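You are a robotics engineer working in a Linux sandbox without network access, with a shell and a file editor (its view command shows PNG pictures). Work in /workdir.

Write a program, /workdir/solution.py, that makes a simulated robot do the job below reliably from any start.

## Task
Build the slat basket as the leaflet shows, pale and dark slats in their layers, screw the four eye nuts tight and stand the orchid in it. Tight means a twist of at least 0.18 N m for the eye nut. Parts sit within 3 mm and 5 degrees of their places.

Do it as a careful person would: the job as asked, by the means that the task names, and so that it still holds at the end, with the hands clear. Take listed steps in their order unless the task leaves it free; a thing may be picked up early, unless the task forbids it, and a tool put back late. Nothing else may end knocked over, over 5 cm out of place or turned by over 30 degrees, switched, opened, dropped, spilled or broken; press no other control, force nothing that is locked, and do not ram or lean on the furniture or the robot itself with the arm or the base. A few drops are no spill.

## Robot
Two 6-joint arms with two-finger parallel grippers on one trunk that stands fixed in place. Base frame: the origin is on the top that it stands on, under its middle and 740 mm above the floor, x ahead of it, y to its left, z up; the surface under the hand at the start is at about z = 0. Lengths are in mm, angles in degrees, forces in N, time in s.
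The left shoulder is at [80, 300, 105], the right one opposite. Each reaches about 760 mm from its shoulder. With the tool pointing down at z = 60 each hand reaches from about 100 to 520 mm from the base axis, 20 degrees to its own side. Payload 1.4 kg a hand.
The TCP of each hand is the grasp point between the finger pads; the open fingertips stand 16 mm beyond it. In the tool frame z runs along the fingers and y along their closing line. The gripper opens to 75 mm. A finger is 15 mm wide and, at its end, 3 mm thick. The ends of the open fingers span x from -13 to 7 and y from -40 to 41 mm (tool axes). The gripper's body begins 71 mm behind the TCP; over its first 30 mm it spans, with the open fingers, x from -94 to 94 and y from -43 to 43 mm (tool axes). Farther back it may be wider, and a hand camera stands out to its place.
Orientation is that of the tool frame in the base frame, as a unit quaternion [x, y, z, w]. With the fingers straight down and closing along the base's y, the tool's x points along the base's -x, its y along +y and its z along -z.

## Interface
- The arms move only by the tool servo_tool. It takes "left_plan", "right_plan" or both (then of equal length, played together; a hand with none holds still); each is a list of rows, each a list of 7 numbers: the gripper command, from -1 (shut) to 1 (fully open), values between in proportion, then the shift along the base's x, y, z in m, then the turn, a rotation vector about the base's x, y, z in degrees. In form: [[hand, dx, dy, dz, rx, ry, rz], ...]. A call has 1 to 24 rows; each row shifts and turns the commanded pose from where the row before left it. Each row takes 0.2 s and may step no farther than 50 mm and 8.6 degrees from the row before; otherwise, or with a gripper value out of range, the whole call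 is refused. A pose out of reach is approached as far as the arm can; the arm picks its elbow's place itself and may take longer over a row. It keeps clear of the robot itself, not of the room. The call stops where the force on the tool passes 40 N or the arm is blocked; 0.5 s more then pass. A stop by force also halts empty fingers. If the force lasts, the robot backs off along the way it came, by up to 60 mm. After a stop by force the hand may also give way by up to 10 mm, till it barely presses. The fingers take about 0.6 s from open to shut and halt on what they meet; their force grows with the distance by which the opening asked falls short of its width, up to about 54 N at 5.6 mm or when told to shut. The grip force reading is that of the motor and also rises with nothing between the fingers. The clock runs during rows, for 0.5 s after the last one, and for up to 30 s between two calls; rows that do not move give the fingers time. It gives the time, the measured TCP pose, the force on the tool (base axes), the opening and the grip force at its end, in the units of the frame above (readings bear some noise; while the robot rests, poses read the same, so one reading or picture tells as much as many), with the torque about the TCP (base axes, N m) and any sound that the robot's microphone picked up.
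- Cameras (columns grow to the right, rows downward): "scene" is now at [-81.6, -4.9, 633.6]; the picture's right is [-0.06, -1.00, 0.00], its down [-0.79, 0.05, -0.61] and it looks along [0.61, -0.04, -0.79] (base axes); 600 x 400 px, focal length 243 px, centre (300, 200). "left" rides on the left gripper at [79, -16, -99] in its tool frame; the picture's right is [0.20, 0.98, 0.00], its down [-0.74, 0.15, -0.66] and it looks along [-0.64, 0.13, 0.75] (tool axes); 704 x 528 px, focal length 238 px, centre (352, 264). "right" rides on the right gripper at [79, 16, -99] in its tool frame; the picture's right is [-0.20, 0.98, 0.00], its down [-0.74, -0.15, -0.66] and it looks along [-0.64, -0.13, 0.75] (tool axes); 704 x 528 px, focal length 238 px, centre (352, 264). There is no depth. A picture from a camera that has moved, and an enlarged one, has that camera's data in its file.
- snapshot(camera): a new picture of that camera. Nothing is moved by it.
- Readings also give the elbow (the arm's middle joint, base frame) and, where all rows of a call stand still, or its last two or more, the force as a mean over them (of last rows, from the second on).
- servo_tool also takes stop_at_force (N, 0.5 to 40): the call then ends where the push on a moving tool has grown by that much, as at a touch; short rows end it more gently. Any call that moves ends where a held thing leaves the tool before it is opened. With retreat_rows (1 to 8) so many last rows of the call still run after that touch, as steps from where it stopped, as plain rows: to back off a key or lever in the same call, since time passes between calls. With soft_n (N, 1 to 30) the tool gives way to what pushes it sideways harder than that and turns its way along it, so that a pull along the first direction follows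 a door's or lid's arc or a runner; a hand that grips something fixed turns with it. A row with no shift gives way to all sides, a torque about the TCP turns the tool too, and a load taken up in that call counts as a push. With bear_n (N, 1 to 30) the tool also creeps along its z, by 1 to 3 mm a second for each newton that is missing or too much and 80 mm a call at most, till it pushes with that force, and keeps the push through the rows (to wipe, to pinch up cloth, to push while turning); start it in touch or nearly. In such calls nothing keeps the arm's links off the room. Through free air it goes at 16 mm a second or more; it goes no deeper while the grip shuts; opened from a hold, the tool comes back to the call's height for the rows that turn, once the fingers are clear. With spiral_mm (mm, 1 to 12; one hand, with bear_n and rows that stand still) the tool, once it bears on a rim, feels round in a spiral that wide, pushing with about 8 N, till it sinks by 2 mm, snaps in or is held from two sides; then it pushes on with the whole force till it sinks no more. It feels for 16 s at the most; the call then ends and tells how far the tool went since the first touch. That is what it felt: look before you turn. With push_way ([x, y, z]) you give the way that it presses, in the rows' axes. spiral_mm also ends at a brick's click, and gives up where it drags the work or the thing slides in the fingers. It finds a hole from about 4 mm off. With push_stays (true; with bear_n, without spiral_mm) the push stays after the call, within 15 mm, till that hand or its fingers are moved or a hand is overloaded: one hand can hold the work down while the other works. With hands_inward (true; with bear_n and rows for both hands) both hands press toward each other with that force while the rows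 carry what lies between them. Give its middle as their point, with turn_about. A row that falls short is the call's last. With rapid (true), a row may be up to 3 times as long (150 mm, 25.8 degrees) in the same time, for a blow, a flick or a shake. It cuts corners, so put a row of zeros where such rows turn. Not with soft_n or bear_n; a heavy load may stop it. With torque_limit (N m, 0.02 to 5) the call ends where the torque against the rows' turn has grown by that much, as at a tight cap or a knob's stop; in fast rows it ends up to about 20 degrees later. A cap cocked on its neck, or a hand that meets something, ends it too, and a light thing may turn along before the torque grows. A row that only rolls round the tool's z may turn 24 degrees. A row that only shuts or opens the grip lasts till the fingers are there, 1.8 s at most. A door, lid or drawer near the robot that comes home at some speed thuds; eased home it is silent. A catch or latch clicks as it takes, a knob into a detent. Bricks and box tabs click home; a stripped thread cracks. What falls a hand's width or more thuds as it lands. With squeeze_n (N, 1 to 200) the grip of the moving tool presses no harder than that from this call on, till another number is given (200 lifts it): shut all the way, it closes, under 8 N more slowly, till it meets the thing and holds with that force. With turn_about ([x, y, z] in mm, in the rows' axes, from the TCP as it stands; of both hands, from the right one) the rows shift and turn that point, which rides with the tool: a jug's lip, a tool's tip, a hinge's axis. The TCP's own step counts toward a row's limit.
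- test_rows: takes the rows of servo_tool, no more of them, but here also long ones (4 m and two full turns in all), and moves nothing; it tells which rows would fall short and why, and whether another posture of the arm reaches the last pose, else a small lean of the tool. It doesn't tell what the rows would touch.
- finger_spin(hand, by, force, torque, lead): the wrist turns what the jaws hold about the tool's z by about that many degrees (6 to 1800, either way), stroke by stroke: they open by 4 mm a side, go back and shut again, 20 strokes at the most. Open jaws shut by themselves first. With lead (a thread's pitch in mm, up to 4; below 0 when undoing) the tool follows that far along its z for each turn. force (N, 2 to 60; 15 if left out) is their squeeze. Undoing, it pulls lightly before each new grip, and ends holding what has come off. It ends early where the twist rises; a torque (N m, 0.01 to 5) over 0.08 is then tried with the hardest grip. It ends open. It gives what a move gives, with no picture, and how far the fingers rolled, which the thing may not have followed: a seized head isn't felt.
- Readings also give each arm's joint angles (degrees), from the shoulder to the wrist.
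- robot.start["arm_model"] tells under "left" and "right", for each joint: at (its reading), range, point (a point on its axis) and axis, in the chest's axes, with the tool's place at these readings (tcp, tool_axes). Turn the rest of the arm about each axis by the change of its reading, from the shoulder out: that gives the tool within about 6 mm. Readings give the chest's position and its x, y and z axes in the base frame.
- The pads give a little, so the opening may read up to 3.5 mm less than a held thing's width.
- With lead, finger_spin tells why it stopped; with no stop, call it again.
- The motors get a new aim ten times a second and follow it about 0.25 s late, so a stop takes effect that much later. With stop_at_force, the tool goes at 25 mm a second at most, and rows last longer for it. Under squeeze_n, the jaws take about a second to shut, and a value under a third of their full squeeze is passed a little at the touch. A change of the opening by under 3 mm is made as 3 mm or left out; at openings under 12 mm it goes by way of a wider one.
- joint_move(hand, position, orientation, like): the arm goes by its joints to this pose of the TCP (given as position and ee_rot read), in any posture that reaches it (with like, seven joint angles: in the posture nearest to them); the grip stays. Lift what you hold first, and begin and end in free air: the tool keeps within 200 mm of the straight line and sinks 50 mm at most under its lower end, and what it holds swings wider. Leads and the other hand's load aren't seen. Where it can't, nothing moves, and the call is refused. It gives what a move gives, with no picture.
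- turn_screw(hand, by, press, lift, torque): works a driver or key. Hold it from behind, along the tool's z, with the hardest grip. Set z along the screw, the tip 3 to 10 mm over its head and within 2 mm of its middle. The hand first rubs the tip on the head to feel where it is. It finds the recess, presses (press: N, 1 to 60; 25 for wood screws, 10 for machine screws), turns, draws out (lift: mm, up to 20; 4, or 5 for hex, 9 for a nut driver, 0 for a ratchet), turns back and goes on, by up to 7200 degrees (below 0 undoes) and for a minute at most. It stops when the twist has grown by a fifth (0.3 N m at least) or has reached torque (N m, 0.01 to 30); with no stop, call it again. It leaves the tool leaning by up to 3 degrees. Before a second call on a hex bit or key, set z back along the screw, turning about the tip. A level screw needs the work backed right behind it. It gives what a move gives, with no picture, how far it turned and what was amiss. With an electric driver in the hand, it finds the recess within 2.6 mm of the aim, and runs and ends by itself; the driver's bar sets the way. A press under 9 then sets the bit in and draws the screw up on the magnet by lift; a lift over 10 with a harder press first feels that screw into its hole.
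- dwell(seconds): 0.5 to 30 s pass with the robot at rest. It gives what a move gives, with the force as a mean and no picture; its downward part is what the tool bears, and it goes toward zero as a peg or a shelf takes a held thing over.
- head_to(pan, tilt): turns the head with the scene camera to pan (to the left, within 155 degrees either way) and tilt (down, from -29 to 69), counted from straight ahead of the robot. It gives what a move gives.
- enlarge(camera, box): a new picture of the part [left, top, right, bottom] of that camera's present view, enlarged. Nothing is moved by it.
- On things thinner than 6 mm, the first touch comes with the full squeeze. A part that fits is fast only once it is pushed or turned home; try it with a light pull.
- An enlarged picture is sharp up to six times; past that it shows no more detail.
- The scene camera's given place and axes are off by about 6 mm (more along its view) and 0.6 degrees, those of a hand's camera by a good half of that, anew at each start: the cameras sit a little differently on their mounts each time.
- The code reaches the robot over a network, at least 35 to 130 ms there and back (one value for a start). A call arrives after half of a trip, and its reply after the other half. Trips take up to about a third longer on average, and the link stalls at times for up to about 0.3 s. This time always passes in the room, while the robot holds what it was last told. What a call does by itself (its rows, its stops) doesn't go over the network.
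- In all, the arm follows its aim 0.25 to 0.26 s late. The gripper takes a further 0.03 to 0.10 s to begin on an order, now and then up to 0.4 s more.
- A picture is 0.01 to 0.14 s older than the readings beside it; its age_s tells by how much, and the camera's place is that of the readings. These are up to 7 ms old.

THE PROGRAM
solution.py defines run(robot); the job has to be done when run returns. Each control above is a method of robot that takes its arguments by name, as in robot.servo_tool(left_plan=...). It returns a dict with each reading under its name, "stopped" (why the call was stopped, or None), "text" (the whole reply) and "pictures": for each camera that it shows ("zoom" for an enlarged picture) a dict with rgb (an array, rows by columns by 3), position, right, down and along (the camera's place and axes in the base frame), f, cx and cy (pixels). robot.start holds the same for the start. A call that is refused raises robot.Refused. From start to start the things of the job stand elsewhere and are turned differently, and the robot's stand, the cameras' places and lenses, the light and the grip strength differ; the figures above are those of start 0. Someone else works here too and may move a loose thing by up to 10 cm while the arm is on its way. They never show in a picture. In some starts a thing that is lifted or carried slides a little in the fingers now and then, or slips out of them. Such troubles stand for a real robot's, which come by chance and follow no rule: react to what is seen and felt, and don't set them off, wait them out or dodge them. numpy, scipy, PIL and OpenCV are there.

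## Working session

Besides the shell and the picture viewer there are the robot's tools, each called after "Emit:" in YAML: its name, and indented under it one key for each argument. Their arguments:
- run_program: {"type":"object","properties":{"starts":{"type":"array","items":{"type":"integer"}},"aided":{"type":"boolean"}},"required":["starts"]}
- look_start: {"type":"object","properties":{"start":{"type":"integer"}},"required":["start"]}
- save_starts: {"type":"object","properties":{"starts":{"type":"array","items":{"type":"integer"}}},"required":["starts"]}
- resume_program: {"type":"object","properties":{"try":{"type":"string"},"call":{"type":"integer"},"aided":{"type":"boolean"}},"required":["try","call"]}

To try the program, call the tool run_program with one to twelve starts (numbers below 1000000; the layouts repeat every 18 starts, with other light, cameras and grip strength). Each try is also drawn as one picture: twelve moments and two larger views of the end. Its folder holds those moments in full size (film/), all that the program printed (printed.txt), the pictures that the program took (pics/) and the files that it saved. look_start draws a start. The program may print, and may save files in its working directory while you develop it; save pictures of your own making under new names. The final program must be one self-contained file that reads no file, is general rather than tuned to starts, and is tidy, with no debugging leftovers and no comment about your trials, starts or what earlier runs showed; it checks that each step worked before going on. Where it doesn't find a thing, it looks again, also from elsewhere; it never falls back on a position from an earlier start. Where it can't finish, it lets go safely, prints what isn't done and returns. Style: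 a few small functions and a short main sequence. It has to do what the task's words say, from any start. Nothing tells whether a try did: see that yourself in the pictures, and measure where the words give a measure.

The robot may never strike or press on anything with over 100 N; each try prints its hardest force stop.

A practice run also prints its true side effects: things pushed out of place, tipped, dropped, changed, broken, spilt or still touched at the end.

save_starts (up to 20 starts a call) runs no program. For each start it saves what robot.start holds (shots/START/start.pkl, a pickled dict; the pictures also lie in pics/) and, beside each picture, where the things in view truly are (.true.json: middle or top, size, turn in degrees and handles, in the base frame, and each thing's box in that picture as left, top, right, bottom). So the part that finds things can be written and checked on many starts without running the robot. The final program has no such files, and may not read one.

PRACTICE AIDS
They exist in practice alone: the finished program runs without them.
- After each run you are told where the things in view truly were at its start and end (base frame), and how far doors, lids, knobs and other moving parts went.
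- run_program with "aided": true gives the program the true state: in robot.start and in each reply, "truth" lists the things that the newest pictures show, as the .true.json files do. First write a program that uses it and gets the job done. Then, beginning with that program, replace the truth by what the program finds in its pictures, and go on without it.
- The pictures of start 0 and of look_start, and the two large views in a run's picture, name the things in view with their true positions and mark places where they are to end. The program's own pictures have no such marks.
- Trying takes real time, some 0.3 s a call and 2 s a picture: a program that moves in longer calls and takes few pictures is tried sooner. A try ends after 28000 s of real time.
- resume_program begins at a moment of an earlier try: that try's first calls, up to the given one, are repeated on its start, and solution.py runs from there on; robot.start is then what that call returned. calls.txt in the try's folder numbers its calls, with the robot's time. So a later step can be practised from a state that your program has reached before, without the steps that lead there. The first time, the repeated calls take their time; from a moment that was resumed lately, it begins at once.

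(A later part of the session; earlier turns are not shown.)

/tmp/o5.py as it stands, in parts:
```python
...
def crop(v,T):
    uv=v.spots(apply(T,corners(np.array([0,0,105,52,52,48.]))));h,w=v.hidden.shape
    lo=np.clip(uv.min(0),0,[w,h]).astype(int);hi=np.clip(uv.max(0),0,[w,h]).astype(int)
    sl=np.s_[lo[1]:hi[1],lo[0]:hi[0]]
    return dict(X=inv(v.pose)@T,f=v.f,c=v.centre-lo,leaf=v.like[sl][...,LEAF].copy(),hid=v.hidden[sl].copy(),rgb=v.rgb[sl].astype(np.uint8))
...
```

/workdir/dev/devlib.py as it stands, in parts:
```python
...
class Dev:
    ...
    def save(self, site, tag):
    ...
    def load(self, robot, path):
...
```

View /workdir/runs/049_start3013/film.png

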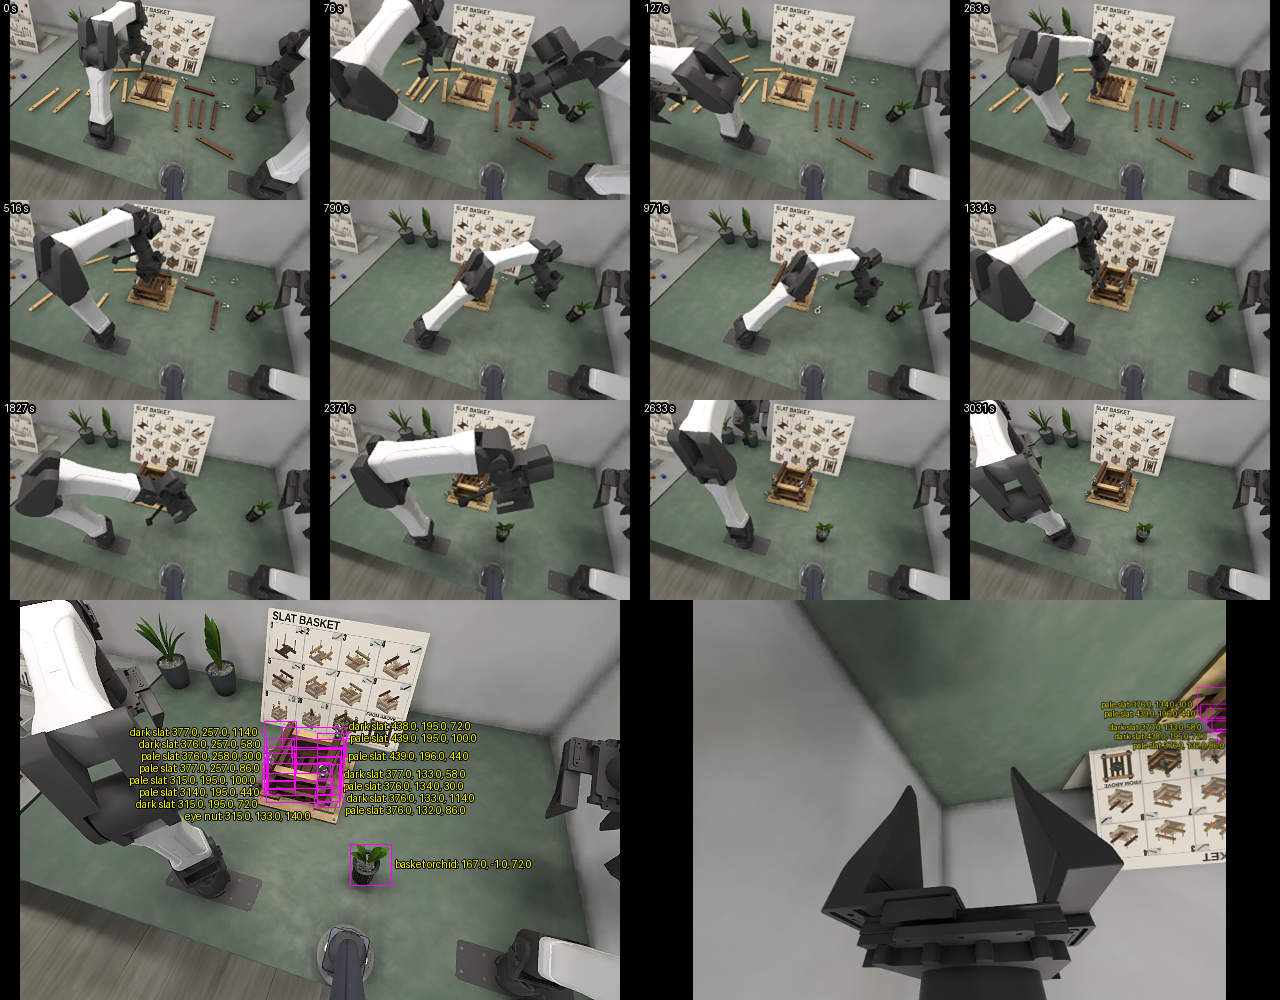

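```bash
cd /workdir/runs/049_start3013; python3 - <<'E'
import glob,os,json,re
calls=[l.split() for l in open('calls.txt')]
snaps=[(int(c[0]),float(c[1]),c[3]) for c in calls if c[3] in('snapshot','enlarge')]
fs=sorted(glob.glob('pics/*.png'),key=lambda f:int(os.path.basename(f).split('_')[0]))
fs=[f for f in fs if not os.path.basename(f).startswith('000_')]
print(len(snaps),len(fs))
print(json.load(open(fs[100][:-4]+'.json')))
import numpy as np
for (n,t,k),f in zip(snaps,fs):
    if 740<t<1050 or 1700<t<2400 and k=='snapshot':
        j=json.load(open(f[:-4]+'.json'))
        p=j.get('position')
        print(n,int(t),os.path.basename(f)[:-4],np.round(p).astype(int).tolist() if p else None,end=' | ')
E
```

```text
389 389
{'position': [266.4, 115.7, 205.5], 'right': [-0.1537, 0.9835, -0.0954], 'down': [0.428, 0.1533, 0.8907], 'along': [0.8906, 0.096, -0.4445], 'f': 392.1, 'cx': 301.0, 'cy': 431.0, 'age_s': 0.049}
426 744 476_zoom [433, 65, 130] | 429 754 480_zoom [268, 243, 232] | 430 754 481_left [268, 243, 232] | 432 757 483_left [269, 242, 221] | 435 762 486_zoom [269, 243, 201] | 442 777 493_left [432, -37, 99] | 452 806 504_right [413, -135, 144] | 469 844 522_left [141, 68, 99] | 477 857 530_left [139, 67, 122] | 479 861 532_left [175, 285, 264] | 481 864 534_zoom [300, 282, 325] | 483 868 536_zoom [287, 384, 325] | 485 872 538_left [147, 378, 265] | 487 875 541_zoom [230, 471, 326] | 489 879 543_zoom [143, 527, 324] | 491 883 545_left [56, 416, 266] | 493 887 547_zoom [39, 539, 324] | 495 894 549_left [159, 237, 266] | 497 898 551_zoom [269, 182, 325] | 499 903 553_left [123, 202, 266] | 501 907 555_zoom [200, 106, 326] | 503 911 557_left [82, 187, 266] | 505 916 559_zoom [116, 67, 326] | 508 924 563_right [152, -277, 272] | 510 928 565_zoom [274, -281, 323] |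 512 932 567_right [136, -243, 271] | 514 935 569_zoom [246, -193, 324] | 516 939 571_right [104, -218, 271] | 518 943 573_zoom [185, -126, 323] | 520 946 575_right [71, -208, 273] | 522 950 577_zoom [109, -92, 323] | 527 967 582_left [423, -30, 100] | 545 1010 601_left [205, 440, 155] | 551 1021 607_zoom [203, 436, 152] | 553 1026 610_zoom [199, 96, 249] | 554 1027 611_left [199, 96, 249] | 560 1039 617_left [198, 100, 239] | 565 1048 622_zoom [198, 95, 224] | 863 1711 929_left [36, 414, 266] | 868 1724 934_left [168, 256, 266] | 872 1732 939_left [138, 215, 265] | 876 1740 943_left [102, 190, 266] | 881 1753 948_right [146, -262, 272] | 885 1761 952_right [123, -230, 271] | 889 1769 956_right [88, -210, 271] | 896 1788 963_right [472, -118, 124] | 913 1827 981_left [158, 120, 97] | 931 1872 999_left [257, 297, 134] | 940 1888 1008_left [313, 93, 226] | 949 1906 1017_left [309, 97, 209] | 957 1922 1025_left [309, 97, 206] | 963 1935 1032_left [315, 95, 217] | 1082 2199 1153_right [318, -152, 163] | 1102 2255 1174_right [316, -260, 126] | 1105 2263 1177_left [177, 300, 266] | 1111 2275 1183_left [136, 390, 266] | 1117 2286 1189_left [41, 416, 266] | 1122 2299 1194_left [166, 250, 266] | 1126 2307 1198_left [134, 211, 265] | 1130 2315 1202_left [95, 190, 266] | 1135 2326 1207_right [148, -266, 272] | 1139 2333 1211_right [127, -233, 271] | 1143 2340 1215_right [92, -211, 271] | 1152 2376 1225_left [89, 5, 165] | 1155 2385 1228_left [175, 283, 266] | 1161 2396 1234_left [148, 376, 265] | 
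```

```bash
cd /workdir/runs/049_start3013; cat > /tmp/m.py <<'E'
import sys,glob,os
from PIL import Image,ImageDraw
d=sys.argv[1]; ns=sys.argv[2:]; cols=3 if len(ns)>4 else 2; w,h=(528,396) if cols==3 else (704,528)
W=Image.new('RGB',(cols*w,((len(ns)+cols-1)//cols)*h))
for k,n in enumerate(ns):
    f=glob.glob(f'{d}/pics/{int(n):03d}_*.png')[0]
    t=Image.open(f).convert('RGB').resize((w,h),Image.LANCZOS); ImageDraw.Draw(t).text((3,3),os.path.basename(f),fill=(255,255,0))
    W.paste(t,(k%cols*w,k//cols*h))
W.save('/tmp/m.png')
E
python3 /tmp/m.py . 493 504 522 530 532 549 553 557 582; sed -n 440,480p calls.txt | tr '\n' ';'
```

```text
440 775.6 s servo_tool;441 777.8 s servo_tool;442 777.8 s snapshot;443 779.4 s servo_tool;444 781.8 s servo_tool;445 783.8 s servo_tool;446 786.0 s servo_tool;447 787.1 s servo_tool;448 789.9 s servo_tool;449 799.8 s servo_tool;450 802.8 s servo_tool;451 806.2 s servo_tool;452 806.2 s snapshot;453 808.4 s servo_tool;454 810.8 s servo_tool;455 812.7 s servo_tool;456 814.9 s servo_tool;457 815.9 s servo_tool;458 817.3 s servo_tool;459 820.2 s servo_tool;460 823.1 s servo_tool;461 825.2 s servo_tool;462 827.8 s servo_tool;463 829.2 s servo_tool;464 831.7 s servo_tool;465 836.3 s servo_tool;466 837.6 s servo_tool;467 843.2 s servo_tool;468 843.9 s servo_tool;469 844.0 s snapshot;470 845.6 s servo_tool;471 847.8 s servo_tool;472 850.0 s servo_tool;473 851.4 s servo_tool;474 853.1 s servo_tool;475 854.5 s servo_tool;476 857.5 s servo_tool;477 857.5 s snapshot;478 861.2 s servo_tool;479 861.3 s snapshot;480 864.7 s servo_tool;
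```

View /tmp/m.png

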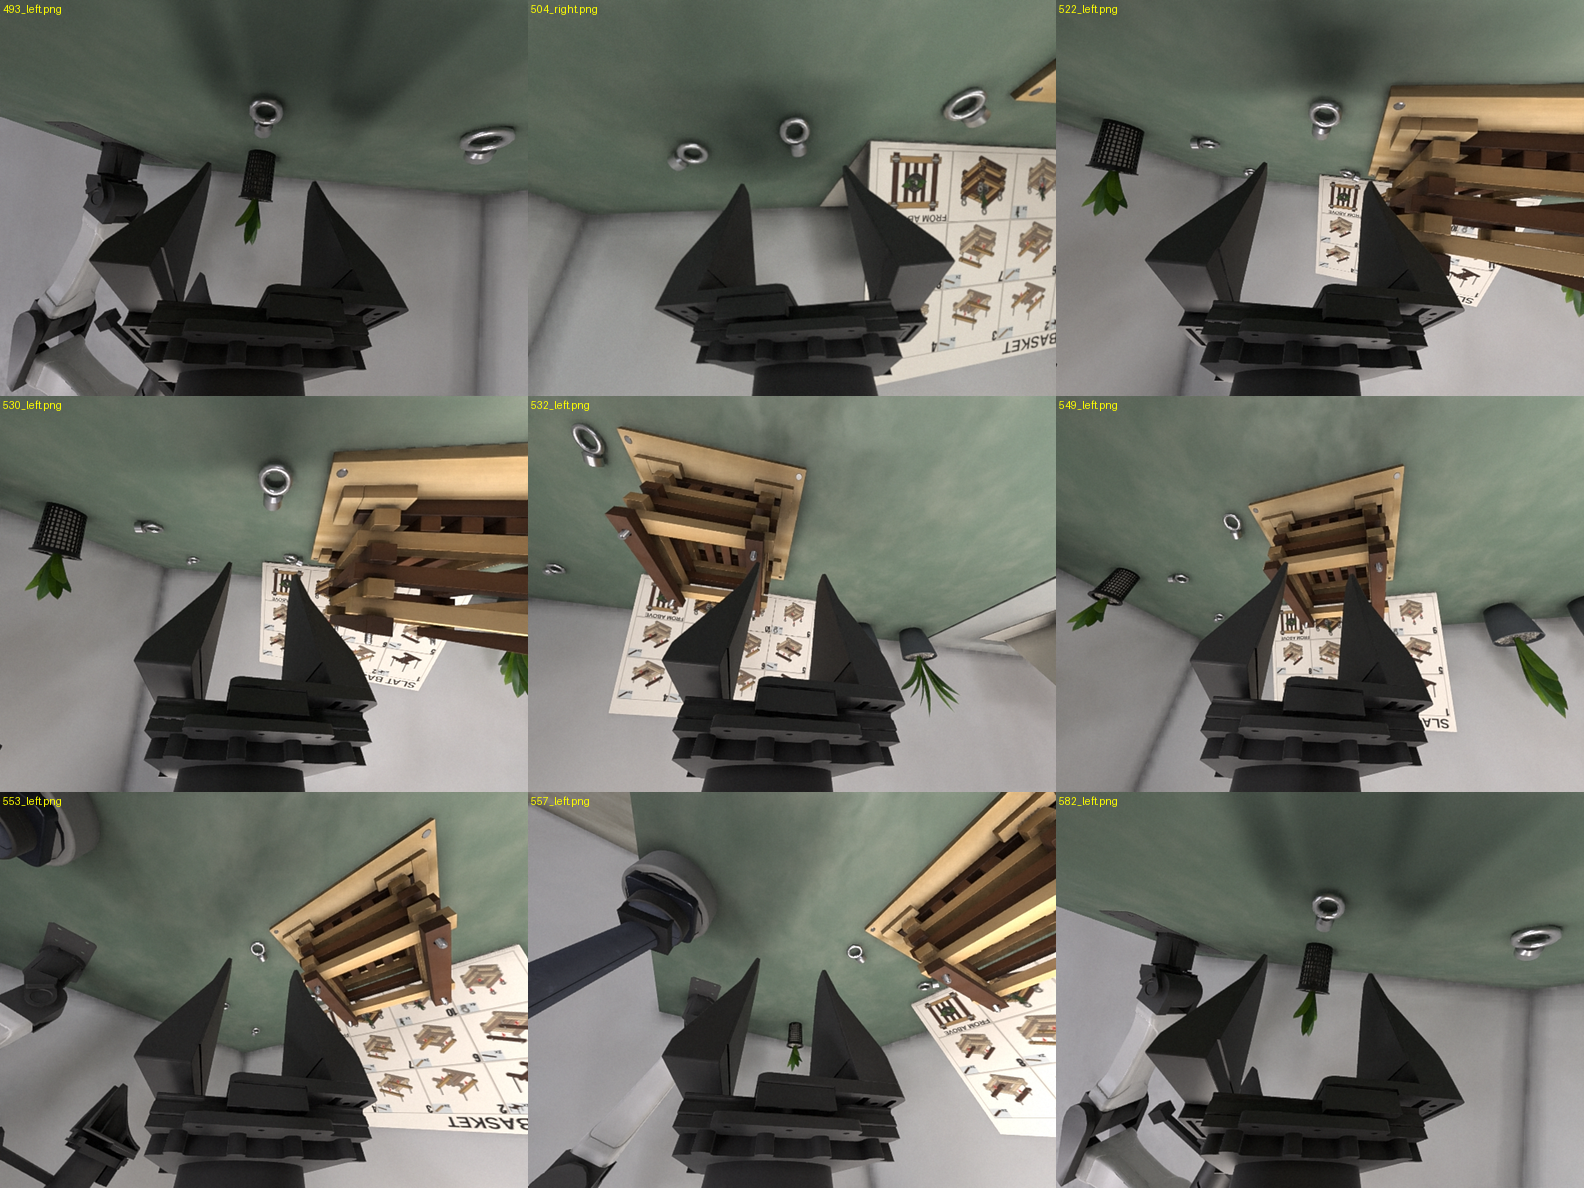

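```bash
cd /workdir/runs/049_start3013; python3 - <<'E'
import glob,os,json,re
calls=[l.split() for l in open('calls.txt')]
snaps=[(int(c[0]),float(c[1]),c[3]) for c in calls if c[3] in('snapshot','enlarge')]
fs=sorted(glob.glob('pics/*.png'),key=lambda f:int(os.path.basename(f).split('_')[0]))
fs=[f for f in fs if not os.path.basename(f).startswith('000_')]
import numpy as np
for (n,t,k),f in zip(snaps,fs):
    if 1050<t<1715:
        j=json.load(open(f[:-4]+'.json'))
        p=j.get('position')
        print(n,int(t),os.path.basename(f)[:-4],np.round(p).astype(int).tolist() if p else None,end=' | ')
E
```

```text
662 1272 723_left [130, 50, 99] | 678 1312 739_left [272, 307, 154] | 684 1322 745_zoom [268, 309, 152] | 686 1326 747_zoom [226, 179, 247] | 687 1326 748_left [226, 179, 247] | 693 1338 755_left [221, 186, 238] | 699 1349 761_zoom [224, 181, 224] | 808 1598 873_left [392, -54, 130] | 823 1631 888_left [232, 330, 95] | 840 1669 906_left [258, 358, 148] | 846 1680 912_zoom [250, 360, 144] | 849 1684 915_left [284, 312, 211] | 851 1686 917_left [177, 305, 264] | 853 1691 919_zoom [300, 324, 325] | 855 1695 921_zoom [268, 423, 324] | 857 1700 923_left [131, 392, 266] | 859 1703 925_zoom [197, 498, 325] | 861 1707 927_zoom [100, 540, 325] | 863 1711 929_left [36, 414, 266] | 
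```

```bash
cd /workdir/runs/049_start3013; python3 /tmp/m.py . 888 906 912 915 917 919 923 934 939; sed -n 836,852p calls.txt | tr '\n' ';'
```

```text
836 1659.9 s servo_tool;837 1661.3 s servo_tool;838 1666.8 s servo_tool;839 1669.8 s servo_tool;840 1669.8 s snapshot;841 1671.7 s servo_tool;842 1673.9 s servo_tool;843 1676.1 s servo_tool;844 1677.4 s servo_tool;845 1680.4 s servo_tool;846 1680.5 s enlarge;847 1682.6 s servo_tool;848 1684.0 s servo_tool;849 1684.0 s snapshot;850 1686.6 s servo_tool;851 1686.7 s snapshot;852 1691.4 s servo_tool;
```

View /tmp/m.png

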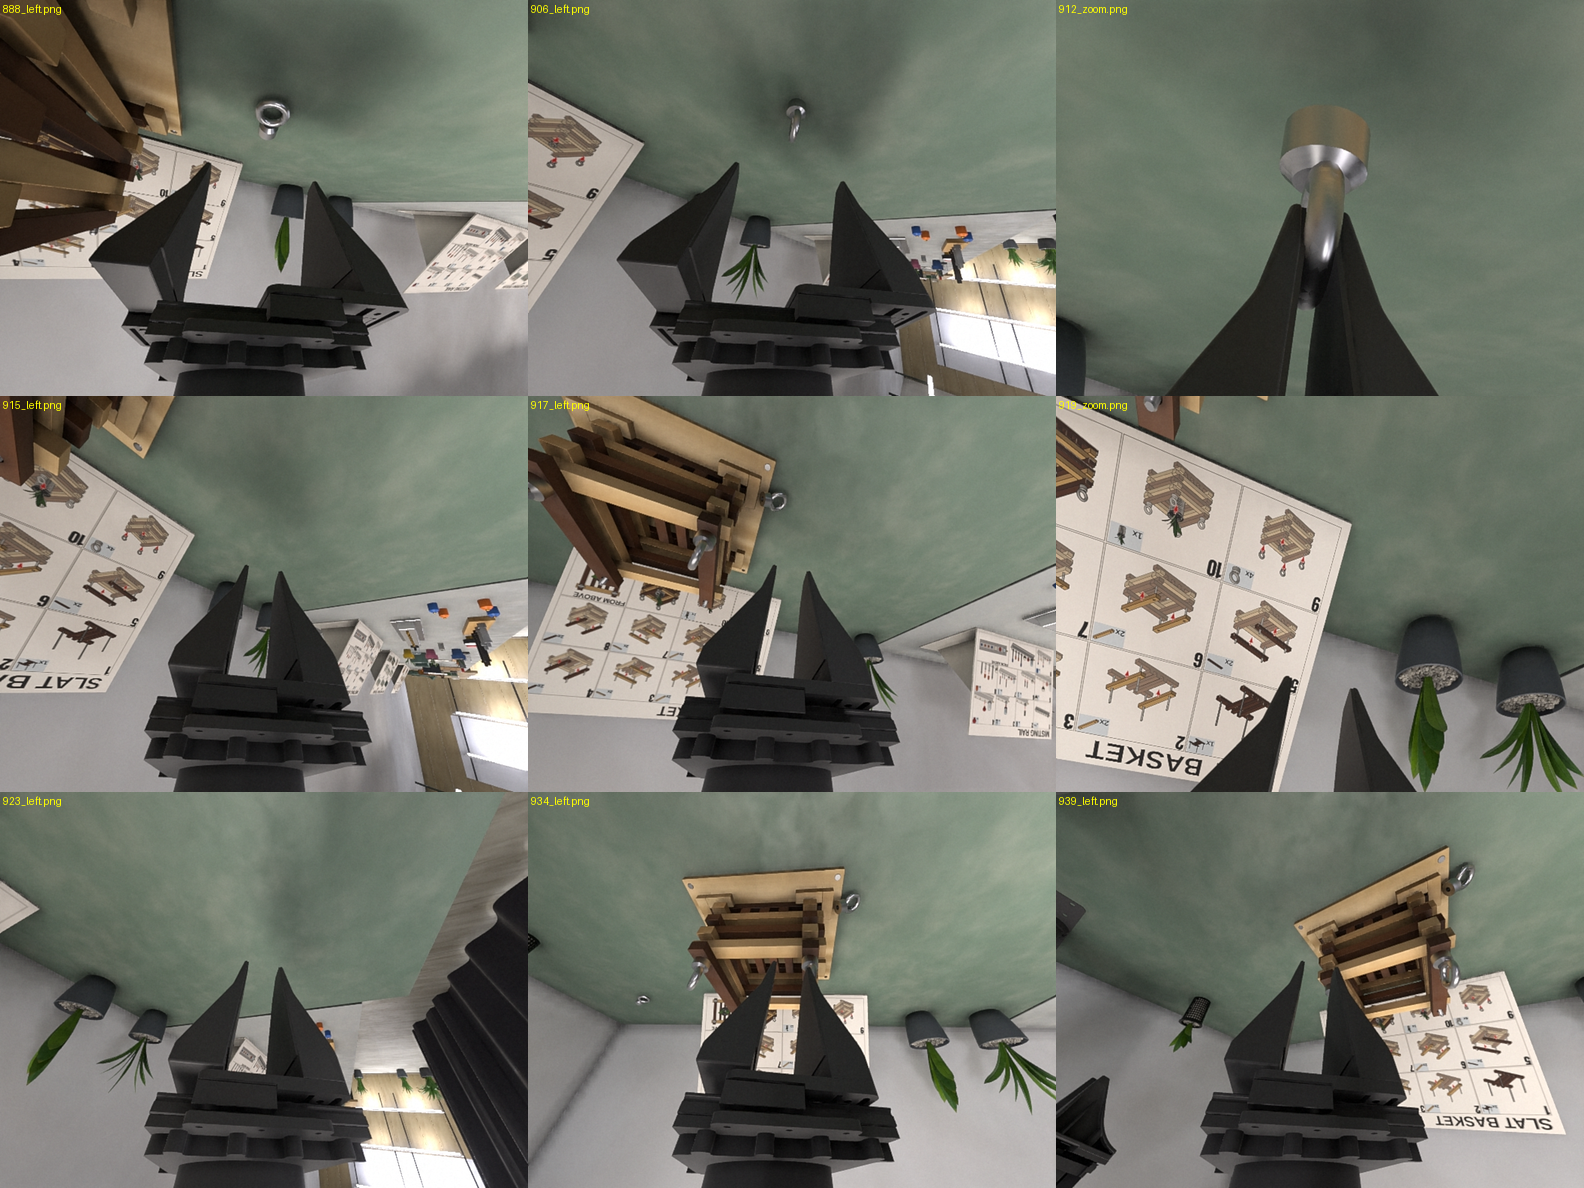

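```bash
cd /workdir/runs/049_start3013; python3 - <<'E'
import glob,os,json
import numpy as np
from PIL import Image,ImageDraw
P=np.array([318,305,10.])
fs=sorted(glob.glob('pics/*.png'),key=lambda f:int(os.path.basename(f).split('_')[0]))
out=[]
for f in fs:
    n=int(os.path.basename(f).split('_')[0])
    if n<915: continue
    j=json.load(open(f[:-4]+'.json'))
    if 'position' not in j: continue
    d=P-j['position']; z=d@j['along']
    if z<30: continue
    u=j['cx']+j['f']*(d@j['right'])/z; v=j['cy']+j['f']*(d@j['down'])/z
    im=Image.open(f)
    if 15<u<im.width-15 and 15<v<im.height-15 and z<420:
        r=55*j['f']/z
        out.append((os.path.basename(f),im.convert('RGB').crop((int(u-r),int(v-r),int(u+r),int(v+r))).resize((260,260),Image.LANCZOS)))
print(len(out),[o[0] for o in out])
out=out[:24]
W=Image.new('RGB',(6*260,4*260))
for k,(n,t) in enumerate(out):
    ImageDraw.Draw(t).text((3,3),n,fill=(255,255,0)); W.paste(t,(k%6*260,k//6*260))
W.save('/tmp/m.png')
E
```

```text
29 ['917_left.png', '934_left.png', '939_left.png', '1177_left.png', '1194_left.png', '1198_left.png', '1228_left.png', '1245_left.png', '1249_left.png', '1262_right.png', '1275_left.png', '1293_left.png', '1297_left.png', '1310_right.png', '1329_left.png', '1347_left.png', '1351_left.png', '1375_left.png', '1392_left.png', '1397_left.png', '1410_right.png', '1423_left.png', '1440_left.png', '1444_left.png', '1457_right.png', '1471_left.png', '1488_left.png', '1492_left.png', '1505_right.png']
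```

View /tmp/m.png

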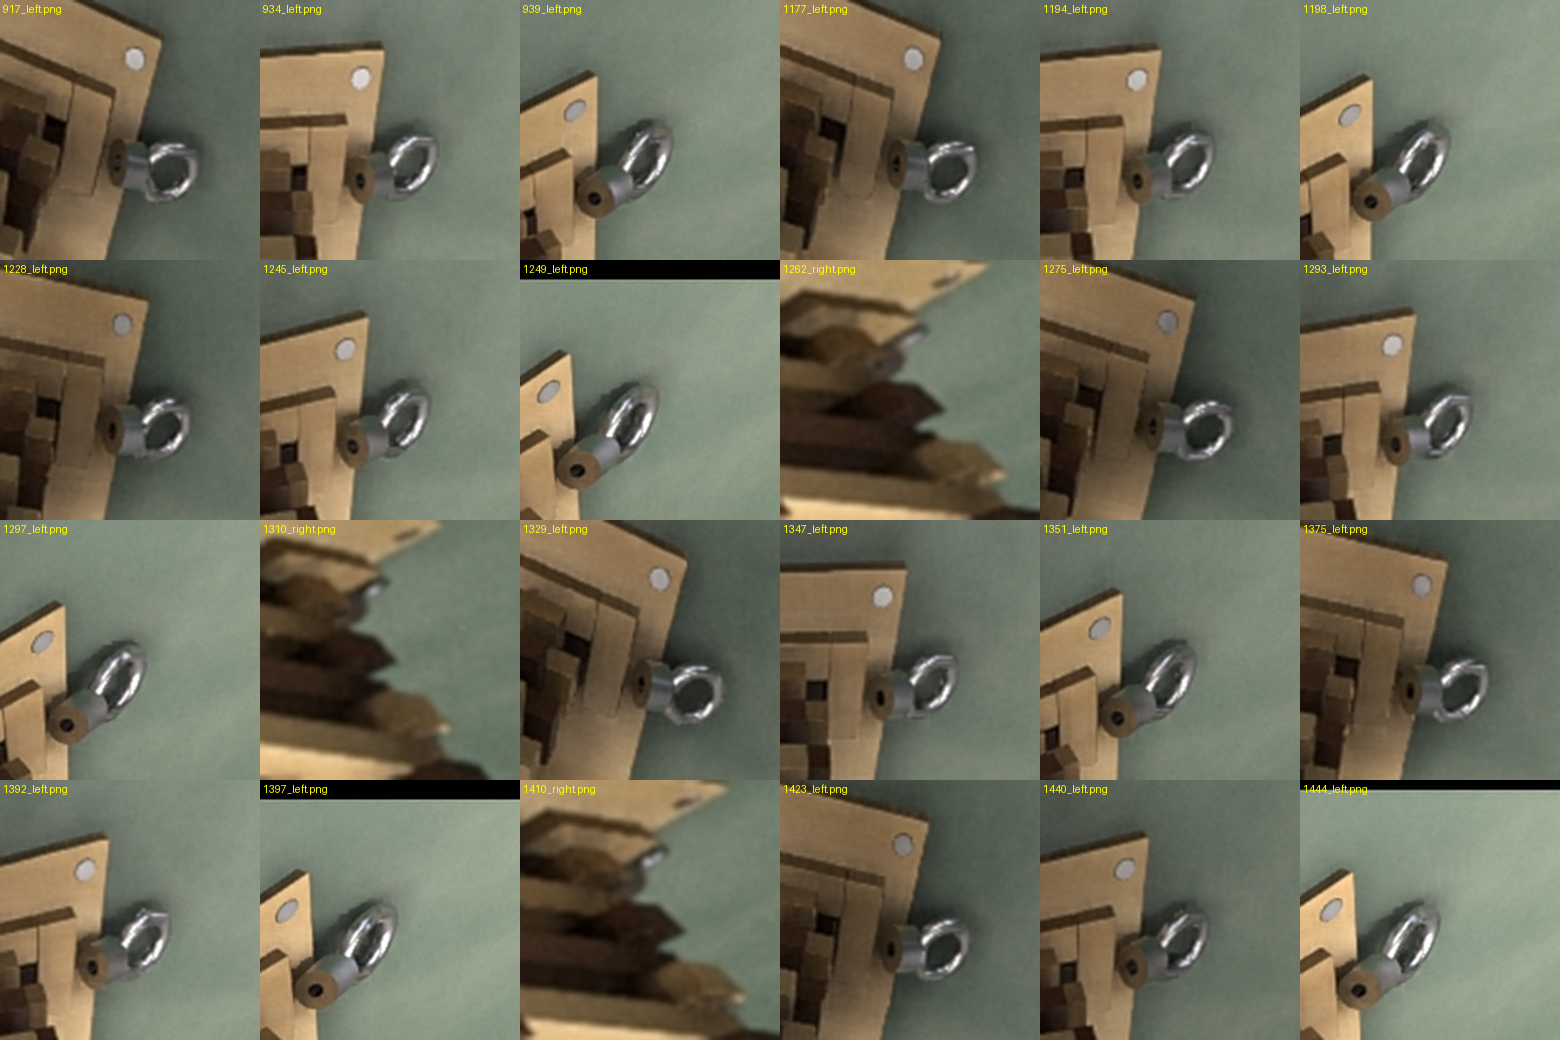

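```bash
cd /workdir/dev; cat src/30_things.py
```

```text
# ---------------------------------------------------------------- the things of the job

SLAT, HOLE_RADIUS = np.array([0, 0, 0, 80.1, 8.85, 7.0]), 4.0
BOARD_TOP, ROD_PLACE, ROD_TOP, ROD_RADIUS, PITCH_OF_LAYERS = 7.8, 62.0, 128.8, 2.8, 14.0
FLOOR_TOP = BOARD_TOP + 2 * PITCH_OF_LAYERS
RODS = grid((-ROD_PLACE, ROD_PLACE), (-ROD_PLACE, ROD_PLACE), [ROD_TOP])
JIG_BOXES = np.array(
    [[0, 0, BOARD_TOP / 2, 108.1, 108.1, BOARD_TOP / 2, PALE]]
    + [[a * 79.7, b * 63.1, BOARD_TOP + 6, 7, 18.1, 6, PALE] for a in (-1, 1) for b in (-1, 1)]
    + [[a * 63.3, b * 88.2, BOARD_TOP + 6, 23.3, 7, 6, PALE] for a in (-1, 1) for b in (-1, 1)]
    + [[a * ROD_PLACE, 0, BOARD_TOP + 7, 8.8, 80.2, 7, DARK] for a in (-1, 1)]
    + [[0, b * 27, FLOOR_TOP - 7, 70.5, 6.6, 7, DARK] for b in (-1, 0, 1)])
BASE_BOXES_FROM = 9
HOLES = grid((-ROD_PLACE, ROD_PLACE), [0], [SLAT[5]])
THREADS = [(rod - [0, 0, 16], rod - [0, 0, 2], ROD_RADIUS) for rod in RODS]
RING, TUBE, COLLAR, COLLAR_TOP, NUT_FOOT = 11.0, 3.0, 9.0, -15.0, -25.0  # heights from the ring's middle
POT_FOOT, POT_WAIST, POT_RIM, POT_HEIGHT, ORCHID_HEIGHT = 22.3, 23.5, 26.8, 72.0, 146.0
WELL_SEEN, POORLY_SEEN = 0.55, 0.3  # scores of sightings


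def nut_distance(P):
    """How far points in an eye nut's frame lie outside of it."""
    x, y, z = np.moveaxis(P, -1, 0)
    ring = np.hypot(np.hypot(x, z) - RING, y) - TUBE
    side = np.hypot(x, y) - COLLAR + np.maximum(z - COLLAR_TOP, 0)
    return np.minimum(ring, np.maximum(side, np.maximum(NUT_FOOT - z, z - COLLAR_TOP - 3.5)))


def pot_edges(view, X):
    eye = inv(X)[:3, 3]
    return plain_outline(view, X, np.r_[cone_rims((0, 0, 2), (0, 0, 52), (POT_FOOT, POT_WAIST), eye, 16),
                                        end_rims(POT_FOOT, 0, -1, eye)], BLACK, LIGHT)


def pot_rim_edges(view, X):
    """The pot's rim from above, where with the gravel it makes a grey disc."""
    out = circle(1, 0, 72)
    return plain_outline(view, X, np.stack([circle(POT_RIM, POT_HEIGHT, 72), np.cross(AXES[2], out), out], 1), GREY)


def leaf(rank, azimuth):
    """The outline of one of the orchid's leaves: ribbons that bend outward, the lowest the most, in a flat fan."""
    t = np.linspace(0, 1, 7)
    edge = np.c_[3 + (38 - 5.4 * rank) * t ** 1.6, 13.6 * np.sqrt(t - t * t), 69 + (43.6 + 5.7 * rank) * t ** 0.76]
    return np.r_[edge, edge[::-1] * [1, -1, 1]] @ rz(azimuth * DEG).T


LEAVES = np.array([leaf(*each) for each in enumerate((15, 185, -13, 159, -2, 184))])
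FOLIAGE = np.array([0, 0, 105, 48, 48, 45])  # a box round the leaves, however they are turned


def collar_edges(view, X):
    """The sides of a nut's collar, its bevelled foot, and its upper rim but for the part behind the ring."""
    eye, out = inv(X)[:3, 3], circle(1, 0, 48)
    out = out[out[:, :2] @ unit(eye[:2]) > -0.3]
    sides = cone_rims((0, 0, NUT_FOOT + 1), (0, 0, COLLAR_TOP - 1), (COLLAR, COLLAR), eye, 10)
    top = np.stack([COLLAR * out + [0, 0, COLLAR_TOP], np.cross(AXES[2], out), out], 1)
    return plain_outline(view, X, np.r_[sides, end_rims(COLLAR, NUT_FOOT + 0.6, -1, eye, 48), top], ANY)


class Kind:
    """A sort of loose thing in one pose of rest; inside are points on it, outside points on the bench round it."""

    def __init__(self, name, tone, edges, box, rest, inside, outside):
        self.name, self.tone, self.edges, self.box, self.rest = name, tone, edges, np.array(box, float), rest
        self.inside, self.outside = inside, outside
        self.skin = self.box[:3] + grid(*(np.linspace(-half, half, 2 + int(half / 4)) for half in self.box[3:]))

    def likeness(self, view, P):
        uv = view.spots(P)
        return np.where(view.shows(uv), view.tone(self.tone, uv), 0.4).astype(np.float32)

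    def closely(self, view, T):
        """The pose from a close view, in which even the bench's height may be found a little off."""
        return T


class Outlined(Kind):
    """A kind that is found by its outline, after moves (along, across, yaw) have been tried from a likely spot."""

    slack = 4.0  # how far off the best of the moves may be

    def __init__(self, moves, *rest):
        super().__init__(*rest)
        self.moves = moves

    def find(self, view, spot):
        """The resting pose near this spot that agrees best with the picture, and how well."""
        along, across, yaw = self.moves.T[..., None]

        def likeness(P):
            flat = spot[0] + 1j * spot[1] + np.exp(1j * yaw) * (P[:, 0] + along + 1j * (P[:, 1] + across))
            return self.likeness(view, np.dstack([flat.real, flat.imag, np.broadcast_to(P[:, 2], flat.shape)])).mean(1)

        scores = likeness(self.inside) - likeness(self.outside)
        along, across, yaw = self.moves[scores.argmax()]
        guess = level(spot[0], spot[1], 0, yaw) @ shift(along, across) @ self.rest
        if scores.max() < 0.45:
            return guess, 0.0
        reach = np.clip(self.slack * view.f / apart(view.pose, guess), 3, 16)
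        fit = Fit(view, guess, self.edges, resting(guess), (reach, reach, max(reach / 2, 2), 2))
        return fit.pose, scores.max() * fit.share * (fit.share > 0.5)


class Orchids(Outlined):
    """The pot tells where an orchid stands, and the leaves how it is turned."""

    slack = 10.0

    def by_leaves(self, view, T):
        """The pose turned till the leaves and the green of the picture cover each other best, and how well they do."""
        box = view.spots(apply(T, corners(FOLIAGE))).clip(0, view.hidden.shape[::-1]).astype(int)
        window = tuple(slice(*span) for span in zip(box.min(0)[::-1], box.max(0)[::-1]))
        green, shown = view.like[window][..., LEAF], view.hidden[window] == 0

        def cover(X):
            drawn = np.zeros(np.add(shown.shape, 1), np.uint8)
            for spots in view.spots(apply(X, LEAVES)) - box.min(0):
                cv2.fillPoly(drawn, [np.int32(8 * spots.clip(-9999, 9999))], 1, shift=3)
            return (drawn[:-1, :-1] * green)[shown].sum() / (np.maximum(drawn[:-1, :-1], green)[shown].sum() + 50)

        best = max((T @ level(0, 0, 0, turn * DEG) for turn in range(0, 360, 2)), key=cover)
        return best, cover(best)

    def find(self, view, spot):
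        T, score = super().find(view, spot)
        T, cover = self.by_leaves(view, T) if score else (T, 0.0)
        score += cover / 3
        return T, score * (score > WELL_SEEN)

    def in_hand(self, view, T):
        return Fit(view, T, self.edges, spread([3, 3, 1.2], [2, 2, 1]), (16, 12, 8, 5, 3))


class FallenOrchids(Orchids):
    """Lying down, it is told by pot and leaves together, and how it has rolled does not matter."""

    def likeness(self, view, P):
        return np.minimum(super().likeness(view, P) + view.tone(LEAF, view.spots(P)), 1)

    def by_leaves(self, view, T):
        return T, super().by_leaves(view, T)[1]

    def find(self, view, spot):
        """A standing orchid can look like this too, so the sighting is made to count for less than one of that."""
        T, score = super().find(view, spot)
        return T, min(score, WELL_SEEN + score / 20)


def slat_lines(half=(80.0, 8.9, 6.75)):
    """Points on a slat's edges and round its holes, each with the edge's direction and its two faces' normals."""
    for (axis, i, j), si, sj in itertools.product(((0, 1, 2), (1, 2, 0), (2, 0, 1)), (-1, 1), (-1, 1)):
        for along in np.arange(1 - half[axis], half[axis] - 0.9, 0.5):
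            yield (si * AXES[i] + sj * AXES[j]) * half + along * AXES[axis], AXES[axis], si * AXES[i], sj * AXES[j]
    for hole, out in itertools.product(HOLES, circle(1, 0, 40)):
        yield [*hole[:2], half[2]] + (HOLE_RADIUS - 0.15) * out, np.cross(AXES[2], out), AXES[2], AXES[2]


class Slats(Outlined):
    """From near by, a slat's ends are often out of view, and its holes tell where it is along its length."""

    lines = np.array(list(slat_lines()))

    def all_edges(self, view, X):
        """The edges that show, spaced evenly in the picture, but for the faint ones between two upright faces."""
        places, ways, to_eye = self.lines[:, 0], self.lines[:, 1], inv(X)[:3, 3] - self.lines[:, 0]
        facing = (self.lines[:, 2:] * unit(to_eye)[:, None]).sum(-1) > 0.03
        faint = facing.all(1) & (ways[:, 2] == 1)
        rims = np.stack([places, ways, np.cross(ways, unit(to_eye))], 1)[facing.any(1) & ~faint]
        cells = view.project(apply(X, rims[:, 0])) // 7
        return plain_outline(view, X, rims[np.unique(cells @ [1, 1j], return_index=True)[1]], ANY)

    def close_edges(self, view, X):
        sides, out = box_rims(SLAT, inv(X)[:3, 3], 2.5, 2.0 / view.f), circle(1, 0, 28)
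        holes = [np.stack([hole + HOLE_RADIUS * out, np.cross(AXES[2], out), -out], 1) for hole in HOLES]
        return plain_outline(view, X, np.concatenate([sides, *holes]), self.tone,
                             np.repeat([ANY, SHADE], [len(sides), 2 * len(out)]))

    def onto_holes(self, view, T, reach=30):
        """The pose slid along the slat to where its holes fall best on dark spots in the wood."""
        slides = np.arange(-reach, reach + 0.1, 1.0)
        inner, outer = (view.spots(apply(T, slides[:, None, None, None] * AXES[0] + HOLES[:, None] + circle(r, 0, 10)))
                        for r in (HOLE_RADIUS - 1.5, HOLE_RADIUS + 1.8))
        darker = np.clip(view.tone(SHADE, inner) - view.tone(SHADE, outer), -0.3, 0.3) * view.tone(self.tone, outer)
        scores = (darker * view.shows(inner) * view.shows(outer)).mean(-1).sum(-1)
        return T @ shift(slides[scores.argmax()] * (scores.max() > 0.1))

    def closely(self, view, T):
        fit = Fit(view, self.onto_holes(view, T), self.close_edges, resting(T, height=3.0), (6, 4, 3, 2))
        return fit.pose if fit.share > 0.65 else T

    def in_hand(self, view, T):
        """A fit far from the pose expected has to be the better for it."""
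        near = [(T @ shift(x, 0, z), (8, 6, 4, 3)) for x, z in [*grid((0, -2.5, 2.5), (0, -1.5, 1.5)), (0, -4), (0, 4)]]
        far = [(self.onto_holes(view, T @ pose(ry(a * DEG))), (20, 14, 9, 5, 3)) for a in (0, -7, 7, -14, 14)]
        prior = spread([0.7, 0.5, 2.5], [0.5, 3, 0.4])
        fits = [Fit(view, X, self.all_edges, prior, reaches) for X, reaches in near + far]
        return max(fits, key=lambda fit: fit.share - min(apart(fit.pose, T) / 100, 0.1))


def nut_votes(T, eye, P):
    """For the rays through the points P: where a nut at T looks grey (+) and where what lies round it shows (-).

    What faces the bench mirrors it and tells nothing."""
    P = apply(inv(T), P)
    rays = unit(P - apply(inv(T), eye))
    along = (P[..., None, :] + np.arange(-21, 22, 1.4)[:, None] * rays[..., None, :]).astype(np.float32)
    gaps = nut_distance(along)
    hit = np.take_along_axis(along, (gaps < 0).argmax(-1)[..., None, None], -2)
    normal = unit(nut_distance(hit + 0.3 * AXES) - nut_distance(hit - 0.3 * AXES))
    upward = (rays - 2 * (rays * normal).sum(-1, keepdims=True) * normal) @ T[2, :3] > -0.2
    grey, around = (gaps.min(-1) < 0) & upward, (gaps.min(-1) > 0) & (gaps.min(-1) < 5)
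    return (grey / max(grey.sum(), 1) - 1.5 * around / around.sum()).astype(np.float32)


class Nuts(Kind):
    def find(self, view, spot):
        """The resting pose near this spot that agrees best with the picture, and how well."""
        middle = apply(self.rest, self.box[:3])
        starts = [shift(*(view.ground(view.spots(spot), middle[2] + up) - middle)[:2]) @ self.rest for up in (0, 12)]
        T, score = max((self.match(view, T, 3.0, 8, range(0, 360, 30)) for T in starts), key=lambda found: found[1])
        for least, cell, reach, turns in ((0.27, 2.5, 3, range(0, 360, 15)), (0.38, 1.0, 4, range(-12, 13, 4))):
            T, score = self.match(view, T, cell, reach, turns) if score > least else (T, 0.0)
        return T, score * (score > 0.44)

    def match(self, view, T, cell, reach, turns):
        """Try these turns about the vertical and shifts by up to reach cells across the line of sight."""
        eye, middle = view.pose[:3, 3], apply(T, self.box[:3])
        side = unit(np.cross(middle - eye, AXES[2]))
        ways, count = cell * np.array([side, unit(np.cross(middle - eye, side))]), int(24 / cell) + reach
        P = middle + np.dstack(np.mgrid[-count:count + 1, -count:count + 1]) @ ways
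        poses = [level(*middle, turn * DEG) @ shift(*-middle) @ T for turn in turns]
        patch, window = self.likeness(view, P), P[reach:-reach, reach:-reach]
        scores = np.array([cv2.matchTemplate(patch, nut_votes(X, eye, window), cv2.TM_CCORR) for X in poses])
        weights = scores - scores.max() + 0.02
        near = np.argwhere(weights > 0)
        near = near[np.abs(near - np.unravel_index(scores.argmax(), scores.shape)).max(1) <= 2]
        k, *place = np.average(near, 0, weights[tuple(near.T)])
        moved = view.ground(view.spots(middle + (np.array(place) - reach) @ ways), middle[2])
        return level(*moved, np.interp(k, range(len(turns)), turns) * DEG) @ shift(*-middle) @ T, scores.max()

    def in_hand(self, view, T):
        guesses = [T @ shift(z=-slid) for slid in range(0, 14, 2)]
        return best_fit(view, guesses, self.edges, spread([3, 0.5, 2.5], [1, 1.5, 1]), (12, 8, 5, 3, 2))


def slat_kind(name, tone):
    beside = np.r_[grid(range(-60, 61, 24), (-21, 21), [7]), grid((-96, -91, 91, 96), [0], [7])]
    return Slats(grid(range(-72, 73, 6), (-4, 0, 4), np.arange(0, 180, 3) * DEG),
                 name, tone, lambda view, X: outline(view, X, np.r_[SLAT, tone][None], step=2.5),
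                 SLAT, shift(z=7), grid(np.linspace(-76, 76, 10), (-5, 5), [7]), beside)


def nut_kind(rest):
    body = apply(rest, np.r_[circle(RING, 0, 10)[:, [0, 2, 1]], circle(5, -20, 4)])
    beside = circle(27, 0, 12) + body.mean(0) * [1, 1, 0]
    return Nuts("eye nut", GREY, collar_edges, [0, 0, -5.5, 14, 9, 19.5], rest, body, beside)


SLATS = {PALE: slat_kind("pale slat", PALE), DARK: slat_kind("dark slat", DARK)}
NUT_PARTS = ([0, 0, 0, 14, 4.5, 14], [0, 0, -19, 9, 9, 6])
FLAT_NUT = nut_kind(pose(ry(-102 * DEG) @ rz(90 * DEG), (0, 0, 5.3)))
EDGEWISE_NUT = nut_kind(pose(ry(-78 * DEG), (0, 0, RING + TUBE)))
UPRIGHT_NUT = nut_kind(shift(z=-NUT_FOOT))
ORCHID = Orchids(grid(range(-60, 61, 3), range(-60, 61, 3), [0]),
                 "orchid", BLACK, pot_edges, [0, 0, ORCHID_HEIGHT / 2, 42, 30, ORCHID_HEIGHT / 2], pose(),
                 np.concatenate([circle(17, z, 6) for z in (3, 15, 30, 45)]),
                 np.concatenate([circle(r, z, 12) for r, z in ((28, 0), (36, 0), (33, 30))]))
FALLEN_ORCHID = FallenOrchids(grid(range(-6, 79, 6), range(-36, 37, 6), np.arange(0, 360, 10) * DEG),
                              "orchid", BLACK, pot_edges, ORCHID.box, pose(ry(-87 * DEG), (0, 0, POT_FOOT)),
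                              np.r_[grid(range(-65, 0, 12), (-15, 0, 15), [24]), grid(range(-120, -84, 5), [0], [27])],
                              np.r_[grid(range(-72, 1, 18), (-37, 37), [24]), grid((22, 30), (-15, 0, 15), [24])])

STOCK = {"pale slat": 8, "dark slat": 6, "eye nut": 4, "orchid": 1}
AS_SUPPLIED = (*SLATS.values(), FLAT_NUT, ORCHID)
AS_BUILT = (*SLATS.values(), UPRIGHT_NUT, ORCHID)
KINDS = (*AS_SUPPLIED, EDGEWISE_NUT, UPRIGHT_NUT, FALLEN_ORCHID)


class Thing:
    def __init__(self, kind, T, score=1.0):
        self.kind, self.pose, self.score = kind, T, score
        self.failures, self.stays_free, self.on_its_side = 0, False, False

    def is_gone(self, view):
        """Whether a view shows the bare bench in its place."""
        uv = view.spots(apply(self.pose @ inv(self.kind.rest), self.kind.inside))
        return np.mean(view.shows(uv) * (view.tone(TABLE, uv) - view.tone(BLACK, uv) > 0.6)) > 0.6

    def covers(self, point, margin):
        return (np.abs(apply(inv(self.pose), point) - self.kind.box[:3]) < self.kind.box[3:] + margin).all()

    def clashes(self, other):
        middle, half = other.kind.box.reshape(2, 3)
        line = middle + np.linspace(-1, 1, 9)[:, None] * AXES[half.argmax()] * (half.max() - 10)
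        return any(self.covers(point, 3) for point in apply(other.pose, line))


def merged(things):
    """The things without those that clash with one that was seen better."""
    kept = []
    for thing in sorted(things, key=lambda t: -t.score):
        if not any(other.clashes(thing) or thing.clashes(other) for other in kept):
            kept.append(thing)
    return kept


def likely_spots(view, tone, centre, radius, cell=3.0):
    """Places on the table where this tone stands out from its surroundings, the clearest first."""
    steps = np.arange(-radius, radius + 1, cell)
    P = np.dstack([*np.meshgrid(centre[0] + steps, centre[1] + steps), np.full((len(steps),) * 2, 7.0)])
    uv = view.spots(P)
    shown = view.shows(uv) & (np.linalg.norm(P - view.pose[:3, 3], axis=-1) < 2.4 * view.pose[2, 3])
    like = np.where(shown, view.tone(tone, uv), 0).astype(np.float32)
    peak = cv2.GaussianBlur(like, (0, 0), 7 / cell) - cv2.GaussianBlur(like, (0, 0), 35 / cell)
    tops = (peak > 0.25) & (peak == cv2.dilate(peak, np.ones((11, 11))))
    return P[tops][np.argsort(-peak[tops])]


def resting(T, height=1.2):
    """The information, in a thing's own frame, that it rests on the table near the pose T."""
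    axes = np.kron(np.eye(2), T[:3, :3])
    return axes.T @ spread([8, 8, height], [0.3, 0.3, 8]) @ axes


def on_the_bench(view, kind, T):
    """Whether the bench shows round a thing, as it does not round a drawing of it."""
    uv = view.spots(apply(T @ inv(kind.rest), kind.outside * [1.2, 1.2, 0]))
    return view.shows(uv) @ (view.tone(TABLE, uv) - 0.25) > 0


def sightings(view, kind, centre, radius):
    """The things of one kind that a view shows on the table round this centre."""
    found = []
    for spot in likely_spots(view, kind.tone, centre, radius)[:40]:
        if any(thing.covers(spot, 12) for thing in found):
            continue
        T, score = kind.find(view, spot)
        if score > 0 and on_the_bench(view, kind, T):
            found.append(Thing(kind, T, score))
    return found
```

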